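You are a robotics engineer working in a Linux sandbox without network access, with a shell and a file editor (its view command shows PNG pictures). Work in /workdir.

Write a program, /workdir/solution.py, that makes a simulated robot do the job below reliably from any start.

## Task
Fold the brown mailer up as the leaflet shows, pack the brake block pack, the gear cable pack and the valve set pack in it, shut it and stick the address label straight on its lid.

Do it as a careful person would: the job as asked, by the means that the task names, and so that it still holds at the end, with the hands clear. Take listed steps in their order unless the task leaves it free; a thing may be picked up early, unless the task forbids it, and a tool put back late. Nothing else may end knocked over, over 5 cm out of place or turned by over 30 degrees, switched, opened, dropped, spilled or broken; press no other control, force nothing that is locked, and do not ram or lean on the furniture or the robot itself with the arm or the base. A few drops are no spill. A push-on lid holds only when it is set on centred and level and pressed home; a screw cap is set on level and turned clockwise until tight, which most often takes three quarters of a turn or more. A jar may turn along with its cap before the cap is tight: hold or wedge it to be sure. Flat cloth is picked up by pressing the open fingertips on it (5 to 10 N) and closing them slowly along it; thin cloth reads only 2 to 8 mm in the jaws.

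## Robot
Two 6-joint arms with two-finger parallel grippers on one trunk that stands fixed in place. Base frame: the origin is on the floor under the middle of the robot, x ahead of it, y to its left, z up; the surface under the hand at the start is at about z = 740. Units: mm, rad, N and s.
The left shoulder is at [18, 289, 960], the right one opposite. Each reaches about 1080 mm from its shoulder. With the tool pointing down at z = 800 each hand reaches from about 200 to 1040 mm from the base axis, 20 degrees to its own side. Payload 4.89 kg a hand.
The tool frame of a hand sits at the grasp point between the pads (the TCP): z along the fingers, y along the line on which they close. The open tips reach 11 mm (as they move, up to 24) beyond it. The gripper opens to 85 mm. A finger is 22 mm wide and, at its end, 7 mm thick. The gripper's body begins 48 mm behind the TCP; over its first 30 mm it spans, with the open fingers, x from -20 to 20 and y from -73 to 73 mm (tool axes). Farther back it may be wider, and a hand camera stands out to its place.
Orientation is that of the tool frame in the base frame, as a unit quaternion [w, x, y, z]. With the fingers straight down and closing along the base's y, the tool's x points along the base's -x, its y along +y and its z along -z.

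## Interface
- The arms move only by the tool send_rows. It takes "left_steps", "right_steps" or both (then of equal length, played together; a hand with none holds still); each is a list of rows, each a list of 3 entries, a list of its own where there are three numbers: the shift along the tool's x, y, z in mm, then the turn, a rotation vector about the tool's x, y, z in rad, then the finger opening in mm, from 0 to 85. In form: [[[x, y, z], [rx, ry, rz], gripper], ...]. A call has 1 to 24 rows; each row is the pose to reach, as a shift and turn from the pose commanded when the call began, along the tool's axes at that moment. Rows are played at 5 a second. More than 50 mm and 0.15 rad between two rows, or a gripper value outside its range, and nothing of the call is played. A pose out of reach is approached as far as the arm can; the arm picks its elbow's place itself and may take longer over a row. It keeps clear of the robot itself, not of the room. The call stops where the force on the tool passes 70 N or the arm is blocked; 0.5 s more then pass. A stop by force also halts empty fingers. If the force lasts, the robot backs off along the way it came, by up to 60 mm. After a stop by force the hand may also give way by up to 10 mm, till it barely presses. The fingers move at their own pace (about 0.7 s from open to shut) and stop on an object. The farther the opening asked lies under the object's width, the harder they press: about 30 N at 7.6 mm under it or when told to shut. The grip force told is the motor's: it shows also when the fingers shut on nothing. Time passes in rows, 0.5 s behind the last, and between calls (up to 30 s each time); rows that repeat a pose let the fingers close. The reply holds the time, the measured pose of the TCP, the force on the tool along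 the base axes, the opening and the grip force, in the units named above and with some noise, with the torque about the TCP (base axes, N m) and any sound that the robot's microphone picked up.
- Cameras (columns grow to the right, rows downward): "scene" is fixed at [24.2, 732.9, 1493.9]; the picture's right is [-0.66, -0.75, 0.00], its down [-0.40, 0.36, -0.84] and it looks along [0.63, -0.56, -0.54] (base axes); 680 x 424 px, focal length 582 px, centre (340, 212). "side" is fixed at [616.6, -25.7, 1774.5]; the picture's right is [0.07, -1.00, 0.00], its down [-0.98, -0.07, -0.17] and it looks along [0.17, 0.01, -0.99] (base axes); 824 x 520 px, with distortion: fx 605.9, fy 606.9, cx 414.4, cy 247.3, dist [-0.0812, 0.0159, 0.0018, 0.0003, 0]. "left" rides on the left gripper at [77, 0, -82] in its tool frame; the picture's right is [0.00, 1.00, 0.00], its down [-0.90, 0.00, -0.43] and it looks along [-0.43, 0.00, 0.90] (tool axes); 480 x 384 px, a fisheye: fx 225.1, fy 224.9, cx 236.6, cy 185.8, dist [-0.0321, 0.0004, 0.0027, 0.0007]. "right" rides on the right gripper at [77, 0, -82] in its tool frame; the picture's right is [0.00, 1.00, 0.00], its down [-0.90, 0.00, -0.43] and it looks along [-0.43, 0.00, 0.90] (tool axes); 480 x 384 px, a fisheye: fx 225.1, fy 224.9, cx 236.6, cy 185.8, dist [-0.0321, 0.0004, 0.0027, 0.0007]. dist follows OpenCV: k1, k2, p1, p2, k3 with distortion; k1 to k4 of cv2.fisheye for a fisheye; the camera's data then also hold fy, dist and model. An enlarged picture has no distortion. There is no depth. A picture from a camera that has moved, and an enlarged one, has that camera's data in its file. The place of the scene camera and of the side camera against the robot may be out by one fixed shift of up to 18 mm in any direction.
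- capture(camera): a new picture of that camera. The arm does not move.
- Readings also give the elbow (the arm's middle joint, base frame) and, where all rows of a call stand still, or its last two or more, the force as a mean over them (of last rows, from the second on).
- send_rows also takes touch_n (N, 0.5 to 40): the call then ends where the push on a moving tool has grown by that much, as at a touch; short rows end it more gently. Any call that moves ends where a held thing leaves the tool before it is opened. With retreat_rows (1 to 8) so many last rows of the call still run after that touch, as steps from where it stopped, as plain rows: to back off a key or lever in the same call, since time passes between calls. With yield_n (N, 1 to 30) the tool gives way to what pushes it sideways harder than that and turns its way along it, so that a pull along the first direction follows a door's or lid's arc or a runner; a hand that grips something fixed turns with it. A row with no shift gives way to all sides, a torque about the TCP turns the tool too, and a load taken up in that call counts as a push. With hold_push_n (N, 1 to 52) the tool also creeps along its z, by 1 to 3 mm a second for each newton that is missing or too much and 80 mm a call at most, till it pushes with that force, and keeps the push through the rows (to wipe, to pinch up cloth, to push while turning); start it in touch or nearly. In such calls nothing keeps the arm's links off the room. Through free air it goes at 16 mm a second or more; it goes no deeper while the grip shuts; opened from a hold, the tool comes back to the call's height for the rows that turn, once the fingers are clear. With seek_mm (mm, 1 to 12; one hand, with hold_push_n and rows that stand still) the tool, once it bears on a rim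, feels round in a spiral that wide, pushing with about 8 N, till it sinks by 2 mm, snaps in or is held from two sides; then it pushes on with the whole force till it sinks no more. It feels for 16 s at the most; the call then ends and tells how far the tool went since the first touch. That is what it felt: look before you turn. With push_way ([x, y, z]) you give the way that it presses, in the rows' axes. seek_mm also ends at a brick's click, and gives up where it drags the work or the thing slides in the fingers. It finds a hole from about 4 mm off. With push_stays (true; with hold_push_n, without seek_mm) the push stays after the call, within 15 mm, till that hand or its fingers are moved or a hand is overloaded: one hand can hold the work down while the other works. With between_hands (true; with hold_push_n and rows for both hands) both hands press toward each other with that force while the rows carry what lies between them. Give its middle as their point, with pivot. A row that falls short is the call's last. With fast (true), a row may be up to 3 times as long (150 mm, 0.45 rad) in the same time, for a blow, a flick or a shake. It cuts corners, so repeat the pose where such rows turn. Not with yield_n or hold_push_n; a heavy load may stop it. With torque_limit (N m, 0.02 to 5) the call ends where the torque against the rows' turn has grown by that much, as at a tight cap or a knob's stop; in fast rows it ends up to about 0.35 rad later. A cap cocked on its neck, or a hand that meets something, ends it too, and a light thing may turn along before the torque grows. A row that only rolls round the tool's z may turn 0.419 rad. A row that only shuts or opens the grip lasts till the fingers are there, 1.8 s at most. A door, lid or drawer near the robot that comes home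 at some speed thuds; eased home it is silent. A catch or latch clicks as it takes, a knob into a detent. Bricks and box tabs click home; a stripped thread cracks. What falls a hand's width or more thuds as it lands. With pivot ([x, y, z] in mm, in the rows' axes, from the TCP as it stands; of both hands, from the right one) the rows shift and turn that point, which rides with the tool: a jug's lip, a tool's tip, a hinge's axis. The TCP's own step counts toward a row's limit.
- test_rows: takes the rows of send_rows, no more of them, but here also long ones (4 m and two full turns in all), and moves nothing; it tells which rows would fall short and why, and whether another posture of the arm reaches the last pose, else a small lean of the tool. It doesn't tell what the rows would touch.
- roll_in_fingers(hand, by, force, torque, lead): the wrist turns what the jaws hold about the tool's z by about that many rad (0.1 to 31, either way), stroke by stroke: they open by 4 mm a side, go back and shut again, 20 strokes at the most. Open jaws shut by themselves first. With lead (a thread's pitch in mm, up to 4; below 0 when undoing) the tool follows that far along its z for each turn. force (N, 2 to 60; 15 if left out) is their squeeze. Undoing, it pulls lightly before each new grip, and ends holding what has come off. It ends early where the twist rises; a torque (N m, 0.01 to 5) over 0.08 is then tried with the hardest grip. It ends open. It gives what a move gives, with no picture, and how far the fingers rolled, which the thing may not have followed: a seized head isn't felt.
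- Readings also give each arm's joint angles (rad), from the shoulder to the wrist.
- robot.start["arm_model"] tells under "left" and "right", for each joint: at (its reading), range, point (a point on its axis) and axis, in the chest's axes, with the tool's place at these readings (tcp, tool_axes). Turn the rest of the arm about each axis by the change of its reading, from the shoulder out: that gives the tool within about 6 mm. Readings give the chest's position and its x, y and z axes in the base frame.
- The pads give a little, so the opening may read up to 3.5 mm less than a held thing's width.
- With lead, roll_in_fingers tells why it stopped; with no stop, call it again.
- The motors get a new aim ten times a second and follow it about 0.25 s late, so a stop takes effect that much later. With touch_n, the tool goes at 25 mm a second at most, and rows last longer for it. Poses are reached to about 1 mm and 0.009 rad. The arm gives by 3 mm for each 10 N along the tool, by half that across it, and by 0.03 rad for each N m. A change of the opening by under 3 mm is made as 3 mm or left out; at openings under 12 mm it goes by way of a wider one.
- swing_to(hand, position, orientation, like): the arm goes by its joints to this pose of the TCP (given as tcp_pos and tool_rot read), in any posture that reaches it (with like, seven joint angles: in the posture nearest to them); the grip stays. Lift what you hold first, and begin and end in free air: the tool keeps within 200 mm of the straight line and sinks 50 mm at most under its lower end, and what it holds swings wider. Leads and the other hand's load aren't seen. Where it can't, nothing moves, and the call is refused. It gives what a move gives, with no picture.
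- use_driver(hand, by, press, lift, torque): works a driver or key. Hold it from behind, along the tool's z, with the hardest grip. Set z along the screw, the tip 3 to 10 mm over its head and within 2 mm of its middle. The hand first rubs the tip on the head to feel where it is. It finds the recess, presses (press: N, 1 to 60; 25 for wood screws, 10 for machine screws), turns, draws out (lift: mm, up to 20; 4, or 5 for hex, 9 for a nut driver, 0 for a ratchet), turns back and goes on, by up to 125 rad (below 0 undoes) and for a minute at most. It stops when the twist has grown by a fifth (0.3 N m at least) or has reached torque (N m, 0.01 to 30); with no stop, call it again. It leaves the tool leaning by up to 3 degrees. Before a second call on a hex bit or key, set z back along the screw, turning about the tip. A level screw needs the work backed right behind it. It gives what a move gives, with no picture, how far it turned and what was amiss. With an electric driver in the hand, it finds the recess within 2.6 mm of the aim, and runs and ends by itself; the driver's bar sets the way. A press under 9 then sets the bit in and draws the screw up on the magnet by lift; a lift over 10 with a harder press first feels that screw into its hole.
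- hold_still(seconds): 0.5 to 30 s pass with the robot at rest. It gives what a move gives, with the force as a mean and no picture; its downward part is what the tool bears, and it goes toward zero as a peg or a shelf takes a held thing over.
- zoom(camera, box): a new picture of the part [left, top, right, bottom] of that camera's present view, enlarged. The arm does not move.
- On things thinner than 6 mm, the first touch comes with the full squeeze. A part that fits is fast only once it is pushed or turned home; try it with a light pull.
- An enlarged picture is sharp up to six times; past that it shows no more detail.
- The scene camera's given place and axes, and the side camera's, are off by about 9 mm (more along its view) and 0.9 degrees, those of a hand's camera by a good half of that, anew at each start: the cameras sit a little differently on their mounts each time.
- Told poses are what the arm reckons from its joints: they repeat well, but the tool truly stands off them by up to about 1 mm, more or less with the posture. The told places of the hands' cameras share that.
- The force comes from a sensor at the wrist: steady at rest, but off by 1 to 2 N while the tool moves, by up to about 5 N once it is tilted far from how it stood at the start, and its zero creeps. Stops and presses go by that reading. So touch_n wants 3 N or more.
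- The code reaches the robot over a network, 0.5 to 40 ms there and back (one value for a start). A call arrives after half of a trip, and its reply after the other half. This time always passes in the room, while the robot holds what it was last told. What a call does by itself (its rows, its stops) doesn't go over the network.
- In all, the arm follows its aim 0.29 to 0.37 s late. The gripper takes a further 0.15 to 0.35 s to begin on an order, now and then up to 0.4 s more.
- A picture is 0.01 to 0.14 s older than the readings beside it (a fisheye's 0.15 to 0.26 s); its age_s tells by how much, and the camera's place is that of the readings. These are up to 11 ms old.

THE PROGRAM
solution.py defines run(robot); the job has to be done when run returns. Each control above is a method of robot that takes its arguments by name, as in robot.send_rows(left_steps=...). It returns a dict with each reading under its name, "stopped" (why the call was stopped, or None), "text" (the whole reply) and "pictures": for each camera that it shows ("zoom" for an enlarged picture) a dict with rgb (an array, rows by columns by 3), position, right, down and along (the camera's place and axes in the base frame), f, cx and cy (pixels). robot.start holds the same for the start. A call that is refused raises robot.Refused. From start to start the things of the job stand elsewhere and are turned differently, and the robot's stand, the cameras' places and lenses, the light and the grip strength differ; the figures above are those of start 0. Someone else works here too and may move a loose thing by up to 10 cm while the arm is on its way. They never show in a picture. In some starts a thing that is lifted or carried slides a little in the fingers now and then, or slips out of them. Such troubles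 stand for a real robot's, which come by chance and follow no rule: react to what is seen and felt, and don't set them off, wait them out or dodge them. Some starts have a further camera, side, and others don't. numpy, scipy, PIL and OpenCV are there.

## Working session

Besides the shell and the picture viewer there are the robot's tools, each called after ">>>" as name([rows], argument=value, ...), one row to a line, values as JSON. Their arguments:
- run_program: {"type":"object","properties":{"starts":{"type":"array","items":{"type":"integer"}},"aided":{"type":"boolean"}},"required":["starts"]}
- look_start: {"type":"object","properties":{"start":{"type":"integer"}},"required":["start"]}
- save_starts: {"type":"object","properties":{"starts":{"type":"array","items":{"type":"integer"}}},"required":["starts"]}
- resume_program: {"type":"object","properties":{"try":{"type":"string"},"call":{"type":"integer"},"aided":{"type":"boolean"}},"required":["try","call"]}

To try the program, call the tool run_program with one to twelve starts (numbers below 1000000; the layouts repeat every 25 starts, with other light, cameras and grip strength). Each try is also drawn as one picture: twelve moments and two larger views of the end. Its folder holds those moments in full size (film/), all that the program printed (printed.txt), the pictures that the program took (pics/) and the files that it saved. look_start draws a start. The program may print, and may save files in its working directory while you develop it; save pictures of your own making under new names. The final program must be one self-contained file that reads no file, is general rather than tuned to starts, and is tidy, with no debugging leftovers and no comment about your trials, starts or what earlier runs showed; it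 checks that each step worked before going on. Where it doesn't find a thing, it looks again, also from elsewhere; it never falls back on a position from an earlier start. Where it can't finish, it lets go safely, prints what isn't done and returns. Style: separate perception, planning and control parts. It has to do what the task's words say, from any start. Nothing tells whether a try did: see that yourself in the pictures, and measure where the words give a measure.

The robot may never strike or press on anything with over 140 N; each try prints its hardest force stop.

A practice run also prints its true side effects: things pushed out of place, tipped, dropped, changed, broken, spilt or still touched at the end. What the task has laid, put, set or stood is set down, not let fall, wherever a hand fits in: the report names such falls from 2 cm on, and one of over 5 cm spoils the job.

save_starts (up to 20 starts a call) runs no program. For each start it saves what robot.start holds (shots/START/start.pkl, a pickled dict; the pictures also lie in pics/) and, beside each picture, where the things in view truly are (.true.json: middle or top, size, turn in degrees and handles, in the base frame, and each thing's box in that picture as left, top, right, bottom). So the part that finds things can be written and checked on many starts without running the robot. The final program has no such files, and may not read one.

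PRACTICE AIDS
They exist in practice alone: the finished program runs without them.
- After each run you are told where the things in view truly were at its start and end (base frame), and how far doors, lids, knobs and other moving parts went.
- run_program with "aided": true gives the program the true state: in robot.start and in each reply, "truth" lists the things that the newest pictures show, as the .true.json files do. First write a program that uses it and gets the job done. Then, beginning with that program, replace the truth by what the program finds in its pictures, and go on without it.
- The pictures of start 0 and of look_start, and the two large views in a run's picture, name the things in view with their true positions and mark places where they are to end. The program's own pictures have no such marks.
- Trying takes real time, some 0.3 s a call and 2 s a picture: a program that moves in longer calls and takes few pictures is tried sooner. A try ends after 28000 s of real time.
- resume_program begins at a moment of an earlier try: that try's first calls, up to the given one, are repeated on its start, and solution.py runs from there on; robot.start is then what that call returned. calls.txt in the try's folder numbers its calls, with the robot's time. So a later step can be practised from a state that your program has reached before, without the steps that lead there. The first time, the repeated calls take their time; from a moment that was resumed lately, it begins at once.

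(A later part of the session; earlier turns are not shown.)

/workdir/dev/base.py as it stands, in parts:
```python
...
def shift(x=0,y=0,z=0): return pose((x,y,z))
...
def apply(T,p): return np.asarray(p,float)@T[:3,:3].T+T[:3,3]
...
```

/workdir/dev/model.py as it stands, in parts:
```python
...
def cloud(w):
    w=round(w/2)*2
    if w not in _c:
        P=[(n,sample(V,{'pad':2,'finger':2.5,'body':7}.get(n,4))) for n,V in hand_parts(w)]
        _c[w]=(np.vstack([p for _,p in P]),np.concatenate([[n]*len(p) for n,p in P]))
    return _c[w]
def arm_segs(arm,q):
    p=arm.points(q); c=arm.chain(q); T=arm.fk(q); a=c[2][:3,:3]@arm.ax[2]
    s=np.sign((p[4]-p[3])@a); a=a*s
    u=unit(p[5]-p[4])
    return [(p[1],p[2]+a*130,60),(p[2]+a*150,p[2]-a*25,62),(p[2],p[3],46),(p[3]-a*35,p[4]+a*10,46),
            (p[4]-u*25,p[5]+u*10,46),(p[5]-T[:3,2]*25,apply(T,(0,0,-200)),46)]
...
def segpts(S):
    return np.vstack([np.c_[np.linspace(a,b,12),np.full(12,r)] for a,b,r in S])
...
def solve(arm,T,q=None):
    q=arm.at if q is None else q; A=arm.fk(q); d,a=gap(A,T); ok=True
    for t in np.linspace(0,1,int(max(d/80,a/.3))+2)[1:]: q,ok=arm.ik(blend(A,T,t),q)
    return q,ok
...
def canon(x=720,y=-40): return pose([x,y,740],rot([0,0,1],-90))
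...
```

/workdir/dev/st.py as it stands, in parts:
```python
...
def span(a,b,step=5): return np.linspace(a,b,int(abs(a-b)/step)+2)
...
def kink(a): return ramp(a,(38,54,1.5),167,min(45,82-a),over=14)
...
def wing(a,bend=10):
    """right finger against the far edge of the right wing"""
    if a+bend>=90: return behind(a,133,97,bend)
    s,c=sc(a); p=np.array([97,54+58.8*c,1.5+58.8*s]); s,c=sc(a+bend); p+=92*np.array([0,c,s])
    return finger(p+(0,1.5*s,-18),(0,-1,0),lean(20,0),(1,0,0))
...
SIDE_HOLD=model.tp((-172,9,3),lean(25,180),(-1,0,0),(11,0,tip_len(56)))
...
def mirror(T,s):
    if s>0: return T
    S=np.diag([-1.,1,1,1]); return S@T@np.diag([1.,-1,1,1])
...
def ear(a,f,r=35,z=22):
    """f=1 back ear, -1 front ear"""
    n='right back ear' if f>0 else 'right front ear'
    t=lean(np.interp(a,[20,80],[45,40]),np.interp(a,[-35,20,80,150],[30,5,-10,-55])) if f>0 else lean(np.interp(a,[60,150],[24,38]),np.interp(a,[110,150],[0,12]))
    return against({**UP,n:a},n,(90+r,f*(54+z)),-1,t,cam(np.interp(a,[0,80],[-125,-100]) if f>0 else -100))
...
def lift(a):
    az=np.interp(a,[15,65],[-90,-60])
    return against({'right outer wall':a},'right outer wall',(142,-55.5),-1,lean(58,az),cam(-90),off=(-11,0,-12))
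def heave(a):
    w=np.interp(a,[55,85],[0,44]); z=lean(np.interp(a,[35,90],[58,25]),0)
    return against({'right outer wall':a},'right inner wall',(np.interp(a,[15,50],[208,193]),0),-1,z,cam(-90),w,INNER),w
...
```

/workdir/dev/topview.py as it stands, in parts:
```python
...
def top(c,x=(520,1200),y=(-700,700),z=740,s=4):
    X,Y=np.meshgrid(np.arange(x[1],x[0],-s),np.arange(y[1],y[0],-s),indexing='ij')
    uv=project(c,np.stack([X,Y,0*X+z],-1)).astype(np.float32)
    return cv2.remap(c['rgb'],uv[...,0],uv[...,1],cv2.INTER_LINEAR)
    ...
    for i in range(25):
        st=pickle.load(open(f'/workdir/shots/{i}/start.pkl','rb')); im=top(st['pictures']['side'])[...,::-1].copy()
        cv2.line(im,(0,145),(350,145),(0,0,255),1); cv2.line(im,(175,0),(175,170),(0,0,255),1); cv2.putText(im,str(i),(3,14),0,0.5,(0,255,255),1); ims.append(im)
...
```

View /workdir/pics/t.png

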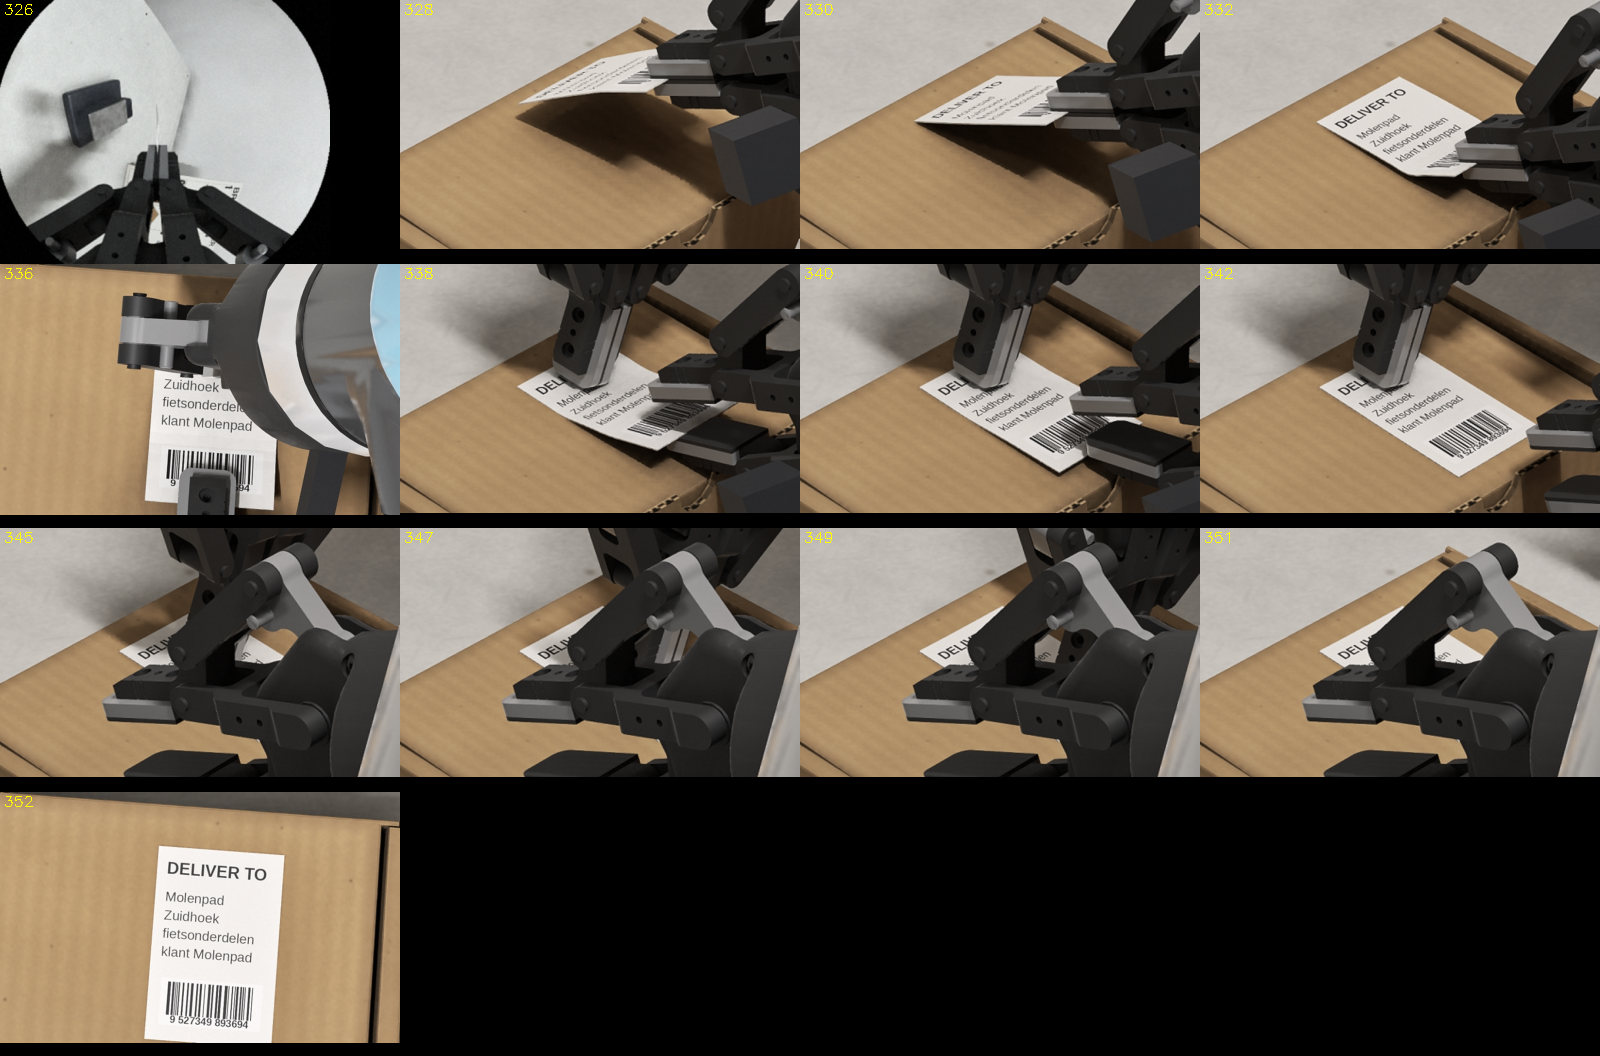

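```bash
cd /workdir
python3 -c "
import cv2,numpy as np,pickle
ims=[]
for i in range(25):
    st=pickle.load(open(f'shots/{i}/start.pkl','rb')); im=st['pictures']['side']['rgb'][40:440,100:740,::-1]
    im=cv2.resize(im,(320,200),interpolation=cv2.INTER_AREA); cv2.putText(im,str(i),(3,14),0,0.5,(0,255,255),1); ims.append(im)
cv2.imwrite('pics/t.png',np.vstack([np.hstack(ims[i:i+5]) for i in range(0,25,5)]))
for i in (0,1,2,3):
    st=pickle.load(open(f'shots/{i}/start.pkl','rb'))
    print(st['left_tcp_pos'],st['right_tcp_pos'],st['left_tool_rot'],st['chest position'],{k:(v['rgb'].shape,round(v['f'],1),np.round(v['position']).tolist()) for k,v in st['pictures'].items()})
print({k:v for k,v in st['pictures']['left'].items() if k!='rgb'})
"
```

```text
[597.0, 106.8, 989.7] [640.1, -462.2, 1043.4] [0.0, 0.0, 1.0, 0.0] [0.1, 0.0, 960.1] {'scene': ((424, 680, 3), 582.5, [24.0, 733.0, 1494.0]), 'right': ((384, 480, 3), 225.1, [563.0, -462.0, 1125.0]), 'left': ((384, 480, 3), 225.1, [520.0, 106.0, 1071.0]), 'side': ((520, 824, 3), 605.9, [617.0, -26.0, 1774.0])}
[653.3, 147.5, 1036.8] [629.8, -361.2, 1040.1] [0.0, 0.0, 1.0, 0.0] [-0.2, -0.1, 960.1] {'scene': ((424, 680, 3), 428.7, [656.0, 590.0, 1571.0]), 'right': ((384, 480, 3), 225.1, [553.0, -361.0, 1122.0]), 'left': ((384, 480, 3), 225.1, [577.0, 148.0, 1118.0]), 'side': ((520, 824, 3), 599.2, [487.0, -172.0, 1737.0])}
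[598.2, 120.4, 1066.2] [632.4, -469.2, 1072.1] [0.0, 0.001, 1.0, 0.0] [0.0, -0.1, 959.9] {'scene': ((424, 680, 3), 375.9, [692.0, -692.0, 1524.0]), 'right': ((384, 480, 3), 225.1, [556.0, -469.0, 1154.0]), 'left': ((384, 480, 3), 225.1, [522.0, 121.0, 1147.0]), 'side': ((520, 824, 3), 481.4, [570.0, 65.0, 1750.0])}
[684.9, 236.6, 1025.1] [541.5, -342.5, 993.2] [0.0, 0.0, 1.0, 0.0] [0.1, 0.2, 959.9] {'scene': ((424, 680, 3), 470.6, [710.0, 685.0, 1347.0]), 'right': ((384, 480, 3), 225.1, [464.0, -342.0, 1075.0]), 'left': ((384, 480, 3), 225.1, [608.0, 236.0, 1106.0]), 'side': ((520, 824, 3), 554.5, [561.0, -32.0, 1730.0])}
{'position': array([ 607.6,  236.4, 1105.7]), 'right': array([6.0e-04, 1.0e+00, 1.1e-03]), 'down': array([ 0.9022, -0.001 ,  0.4313]), 'along': array([ 4.313e-01,  7.000e-04, -9.022e-01]), 'f': 225.1, 'cx': 236.6, 'cy': 185.8, 'fy': 224.9, 'dist': array([-0.0321,  0.0004,  0.0027,  0.0007]), 'model': 'fisheye', 'age_s': 0.221}
```

View /workdir/pics/t.png

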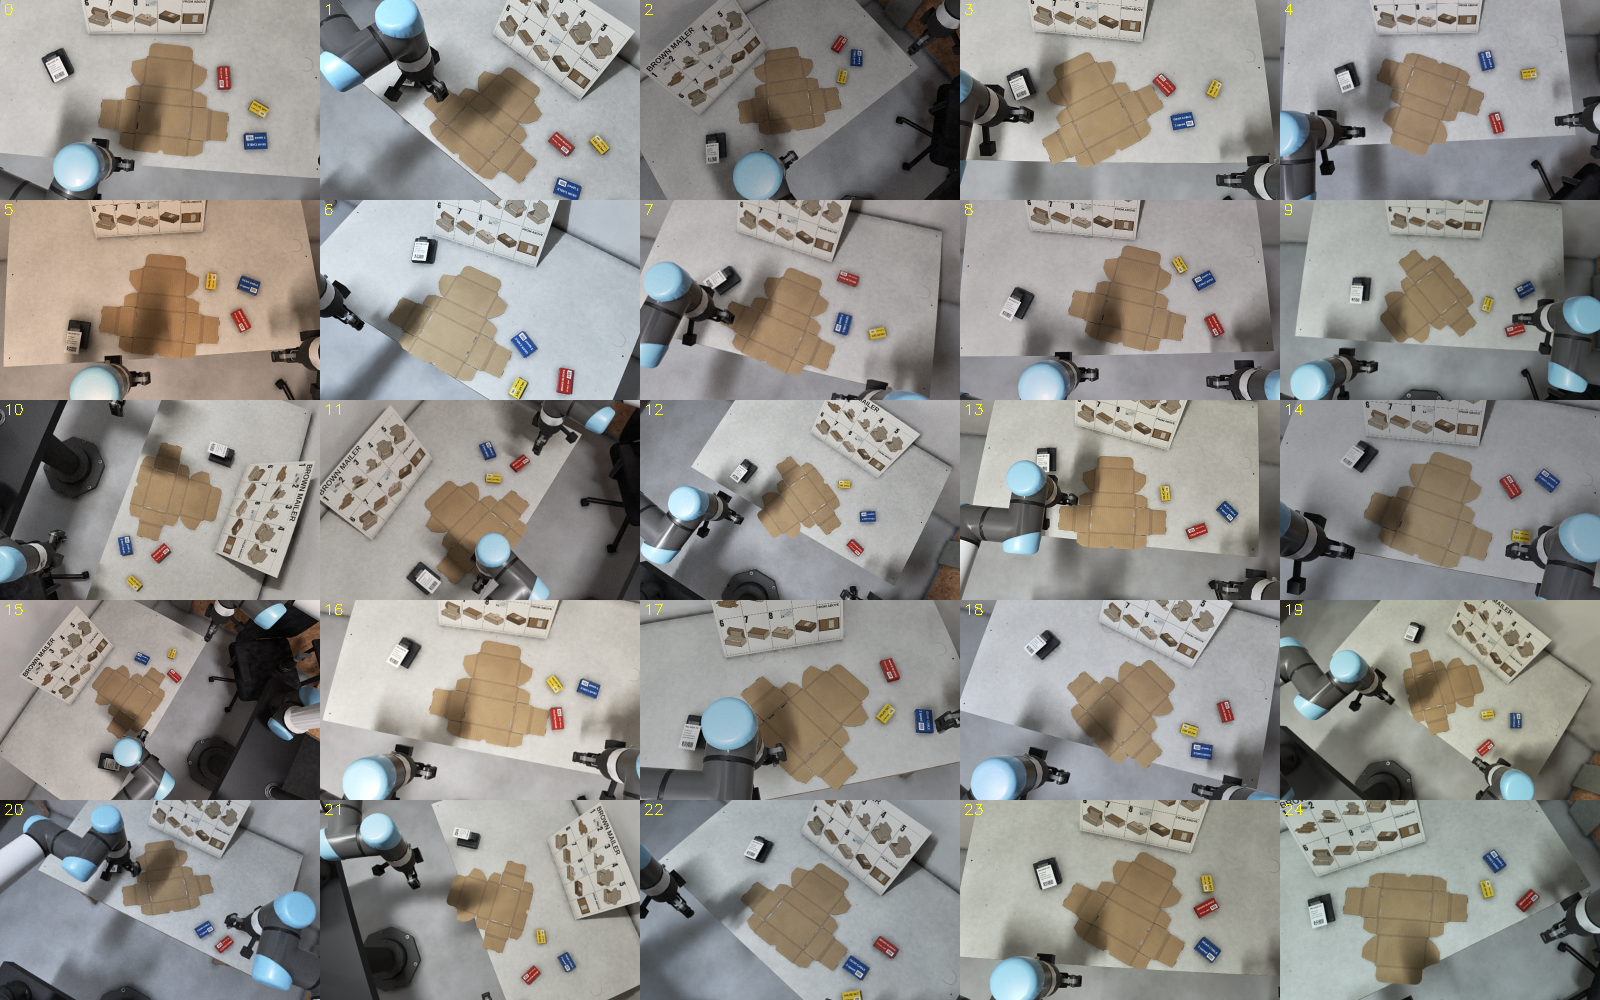

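```bash
cd /workdir/dev; cat > t2.py <<'E'
from st import *
from topview import top
import cv2,pickle,json
ims=[]
for i in range(25):
    st=pickle.load(open(f'/workdir/shots/{i}/start.pkl','rb'))
    im=top(st['pictures']['side'],x=(500,1340),y=(-800,800),s=5)[...,::-1].copy()
    im=np.clip(im*(170/np.percentile(im,85)),0,255).astype(np.uint8)
    for y in(-600,-500,0,500,600): cv2.line(im,((800-y)//5,0),((800-y)//5,6 if y else 14),(0,0,255),1); cv2.line(im,((800-y)//5,160),((800-y)//5,168),(0,0,255),1)
    for x in(600,700,1000,1100): cv2.line(im,(0,(1340-x)//5),(10,(1340-x)//5),(0,0,255),1); cv2.line(im,(310,(1340-x)//5),(320,(1340-x)//5),(0,0,255),1)
    cv2.putText(im,str(i),(12,14),0,0.5,(0,255,255),1); ims.append(im)
cv2.imwrite('/workdir/pics/t.png',np.vstack([np.hstack(ims[i:i+5]) for i in range(0,25,5)]))
E
python3 t2.py
```

```text
(no output)
```

View /workdir/pics/t.png

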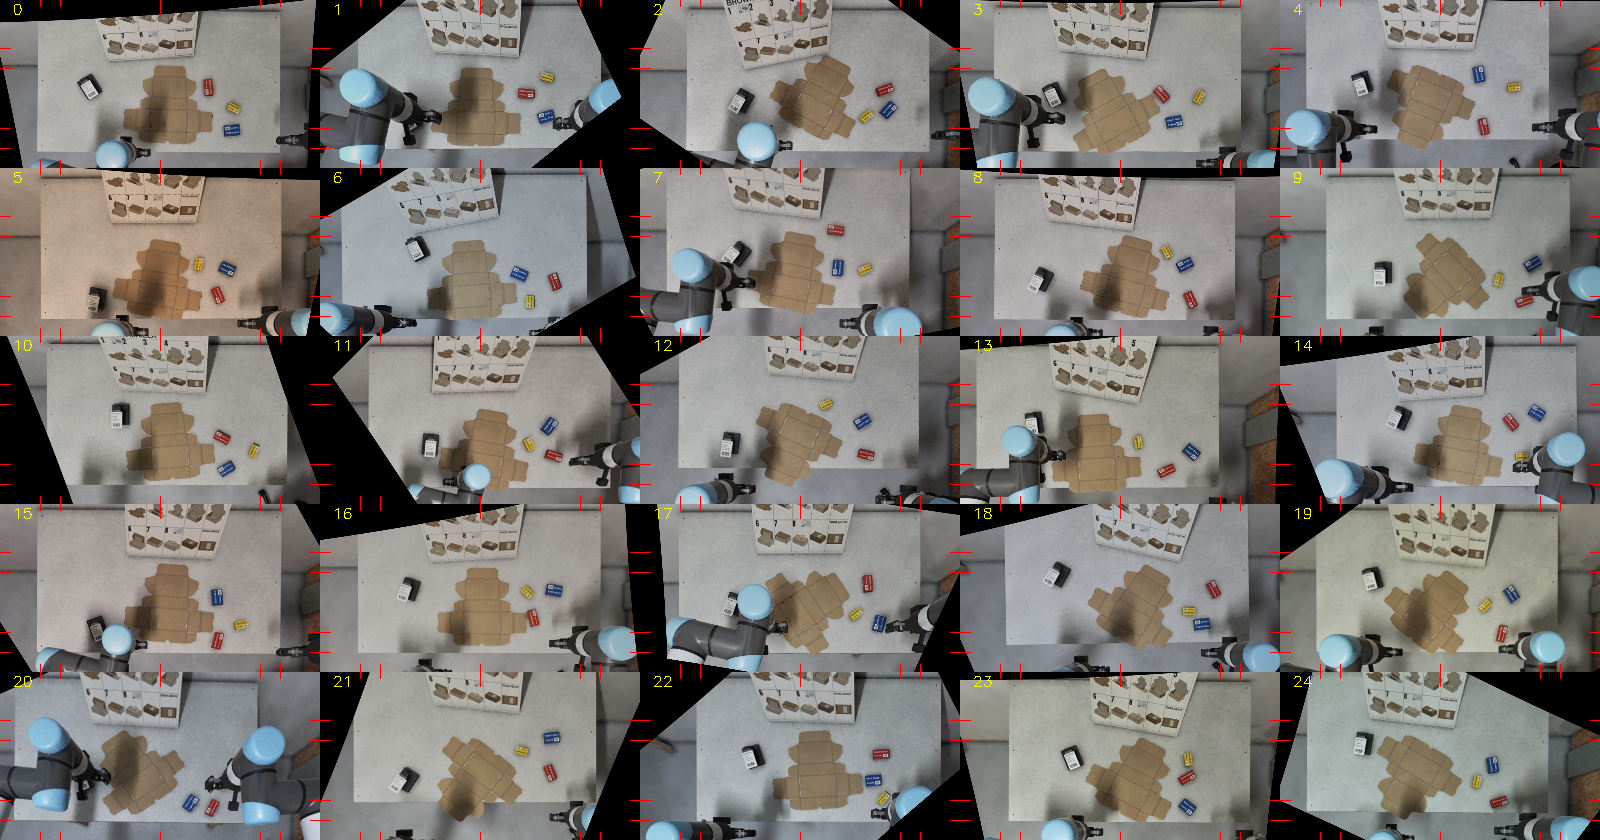

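```bash
cd /workdir/dev; cat > t2.py <<'E'
from st import *
import cv2
P={'ear':[(ear(a,f),0) for f in(1,-1) for a in span(-35,149,20)]+[(shift(x=35,y=8*f)@ear(-35,f),0) for f in(1,-1)],
'lift':[(lift(a),0) for a in span(-8,66,15)],'heave':[heave(a) for a in span(15,90,10)]+[(shift(x=30)@heave(15)[0],0),(shift(x=30,y=-60,z=12)@heave(15)[0],0)],
'kink':[(kink(a),0) for a in span(-3,62,15)]+[(wing(a),0) for a in span(20,124,15)],'shold':[(mirror(SIDE_HOLD,-1),56)]}
for n,L in P.items():
    Q=np.vstack([apply(T,model.cloud(w)[0]) for T,w in L]); o=[]
    for z in(22,40,70):
        K=Q[Q[:,2]<z]
        if len(K): o.append(f'z<{z}: X {K[:,0].min():.0f}..{K[:,0].max():.0f} Y {K[:,1].min():.0f}..{K[:,1].max():.0f}')
    print(n,' | '.join(o))
# arm links
for n,L in P.items():
  for k,s in((1,1),(0,-1)):
    o=[]
    for M in(model.canon(625,-20),model.canon(729,-20)):
      b=(999,)
      for T,w in L:
        q,ok=model.solve(model.ARMS[k],M@mirror(T,s)); S=model.segpts(model.arm_segs(model.ARMS[k],q)); C=apply(inv(M),S[:,:3]); z=C[:,2]-S[:,3]; z[C[:,1]<-39-S[:,3]]=999; i=z.argmin(); b=min(b,(round(z[i]),C[i].round().tolist()[:2]))
      o.append(b)
    print(n,H[k],o)
E
python3 t2.py
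```

```text
ear z<22: X 60..163 Y -112..111 | z<40: X 56..234 Y -112..124 | z<70: X 50..250 Y -123..181
lift z<22: X 77..205 Y -219..-45 | z<40: X 77..212 Y -223..-45 | z<70: X 77..213 Y -262..-45
heave z<22: X 206..352 Y -74..14 | z<40: X 197..358 Y -79..20 | z<70: X 166..400 Y -152..54
kink z<22: X -22..98 Y -275..-101 | z<40: X -26..102 Y -275..-101 | z<70: X -26..116 Y -275..216
shold z<22: X 152..181 Y -32..50 | z<40: X 152..193 Y -45..63 | z<70: X 152..294 Y -57..75
ear right [(85, [241.0, 160.0]), (85, [241.0, 160.0])]
ear left [(86, [-241.0, 160.0]), (86, [-241.0, 160.0])]
lift right [(999,), (999,)]
lift left [(999,), (999,)]
heave right [(49, [376.0, 6.0]), (50, [346.0, 6.0])]
heave left [(50, [-376.0, 6.0]), (50, [-376.0, 6.0])]
kink right [(153, [151.0, 210.0]), (153, [151.0, 210.0])]
kink left [(153, [-150.0, 210.0]), (153, [-150.0, 210.0])]
shold right [(101, [227.0, 16.0]), (101, [227.0, 16.0])]
shold left [(102, [-227.0, 16.0]), (102, [-227.0, 16.0])]
```

```bash
cd /workdir; wc -l dev/*.py; cat dev/base.py
```

```text
  104 dev/base.py
   22 dev/handview.py
   43 dev/kin.py
  182 dev/model.py
   10 dev/mont.py
   23 dev/outline.py
  258 dev/st.py
   15 dev/t1.py
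   21 dev/t2.py
   14 dev/t3.py
   20 dev/topview.py
   64 dev/xp.py
  776 total
import numpy as np, json, re
from scipy.spatial.transform import Rotation as Rot
np.set_printoptions(precision=1, suppress=True, linewidth=200)
rad=np.radians
def unit(v):
    v=np.asarray(v,float); return v/np.linalg.norm(v)
def pose(p,R=None):
    T=np.eye(4); T[:3,3]=p
    if R is not None: T[:3,:3]=R
    return T
def rot(axis,deg): return Rot.from_rotvec(unit(axis)*rad(deg)).as_matrix()
def turn(axis,deg,point=(0,0,0)):
    R=rot(axis,deg); point=np.asarray(point,float)
    return pose(point-R@point,R)
def shift(x=0,y=0,z=0): return pose((x,y,z))
def inv(T): return pose(-T[:3,:3].T@T[:3,3],T[:3,:3].T)
def apply(T,p): return np.asarray(p,float)@T[:3,:3].T+T[:3,3]
def axes(z,x):
    z=unit(z); x=np.asarray(x,float); x=unit(x-z*(x@z))
    return np.column_stack([x,np.cross(z,x),z])
def gap(A,B):
    return np.linalg.norm(A[:3,3]-B[:3,3]), Rot.from_matrix(A[:3,:3].T@B[:3,:3]).magnitude()
def blend(A,B,t):
    r=Rot.from_matrix(A[:3,:3].T@B[:3,:3]).as_rotvec()
    return pose(A[:3,3]+t*(B[:3,3]-A[:3,3]),A[:3,:3]@Rot.from_rotvec(r*t).as_matrix())
def tip_len(w):
    return float(np.interp(w,[0,20,40,60,85],[24,23.6,21.8,18.5,11]))
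H=('left','right')
def remarks(r): return [l for l in r['text'].split('\n') if not l.startswith(('left_','right_','chest','time','stops so')) and 'allow' not in l]
class Rig:
    def __init__(s,robot):
        s.robot=robot; s.r=robot.start; s.truth={}
        s.note(s.r)
        s.cmd={h:s.meas(h) for h in H}
        s.grip={h:(0 if s.r[h+'_grip_width']<2 else min(85,s.r[h+'_grip_width'])) for h in H}
    def note(s,r):
        if 'left_tcp_pos' in r: s.r=r
        t=r.get('truth')
        if t:
            if isinstance(t,dict): t=t.get('things',t)
            for x in t: s.truth[x['name']]=x
        return r
    def meas(s,h):
        q=s.r[h+'_tool_rot']
        return pose(s.r[h+'_tcp_pos'],Rot.from_quat([q[1],q[2],q[3],q[0]]).as_matrix())
    def force(s,h): return np.array(s.r[h+'_contact_force'])
    def sync(s,h): s.cmd[h]=s.meas(h)
    def move(s,left=None,right=None,mm=40,ang=0.13,verbose=False,carrying=False,**o):
        """left/right: lists of poses or (pose,grip); waypoints are paired."""
        P={h:w for h,w in(('left',left),('right',right)) if w is not None}
        for h in P:
            if not isinstance(P[h],list): P[h]=[P[h]]
        n=max(len(w) for w in P.values())
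        rows={h:[] for h in P}; cur={h:(s.cmd[h],s.grip[h]) for h in P}
        for i in range(n):
            nx={}
            for h,w in P.items():
                x=w[min(i,len(w)-1)]
                nx[h]=(cur[h][0] if x[0] is None else x[0],x[1]) if isinstance(x,tuple) else (x,cur[h][1])
            k=max(1,*[int(np.ceil(max(gap(cur[h][0],nx[h][0])[0]/mm,gap(cur[h][0],nx[h][0])[1]/ang)-1e-6)) for h in P])
            for h in P:
                for j in range(1,k+1):
                    rows[h].append((blend(cur[h][0],nx[h][0],j/k),cur[h][1]+(nx[h][1]-cur[h][1])*j/k))
            cur=nx
        N=len(next(iter(rows.values()))); a=0; want=dict(s.cmd); lost=0
        while a<N:
            kw={}
            for h in rows:
                I=inv(s.cmd[h]); L=[]
                for T,g in rows[h][a:a+24]:
                    D=I@T; L.append([D[:3,3].tolist(),Rot.from_matrix(D[:3,:3]).as_rotvec().tolist(),float(g)])
                kw[h+'_steps']=L
            r=s.note(s.robot.send_rows(**kw,**o))
            if verbose: print(r['text'])
            elif not r['stopped'] and remarks(r): print('   ',remarks(r))
            if r['stopped']:
                if 'as much as was asked' not in r['stopped']: print('   STOP:',r['stopped'][:70])
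                for h in H: s.sync(h)
                if 'limit' in r['stopped'] or 'block' in r['stopped']: raise SystemExit
                m=re.search(r'in row (\d+)',r['stopped']); a+=int(m.group(1))-1 if m else 0
                for h in rows: s.grip[h]=rows[h][min(a,N-1)][1]
                if 'left the tool' in r['stopped'] and not carrying and lost<6:
                    lost+=1
                    for h in H: rows.setdefault(h,[(want[h],s.grip[h])]*N)
                    continue
                return r
            for h in rows:
                s.cmd[h],s.grip[h]=rows[h][a:a+24][-1]
            a+=24
            for h in rows:
                d,an=gap(s.cmd[h],s.meas(h))
                if (d>6 or an>0.05) and np.linalg.norm(s.force(h))<5 or 'out of reach' in r['text'] or 'clear' in r['text']:
                    print('   off',h,round(d,1),round(an,3),remarks(r))
                    if d>25 or an>0.15: raise SystemExit
                    s.sync(h)
        return r
    def angles(s):
        return {n.replace('brown mailer ',''):t['now'] for n,t in s.truth.items() if 'now' in t}
    def zoom_at(s,cam,p,half):
        c=s.robot.start['pictures'][cam] if cam in s.robot.start.get('pictures',{}) else s.cams[cam]
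        d=np.asarray(p,float)-c['position']; z=d@c['along']
        u=c['cx']+c['f']*(d@c['right'])/z; v=c['cy']+c['f']*(d@c['down'])/z; h=c['f']*half/z
        Hh,W=c['rgb'].shape[:2]
        return s.note(s.robot.zoom(camera=cam,box=[max(0,int(u-h*1.5)),max(0,int(v-h)),min(W,int(u+h*1.5)),min(Hh,int(v+h))]))
```

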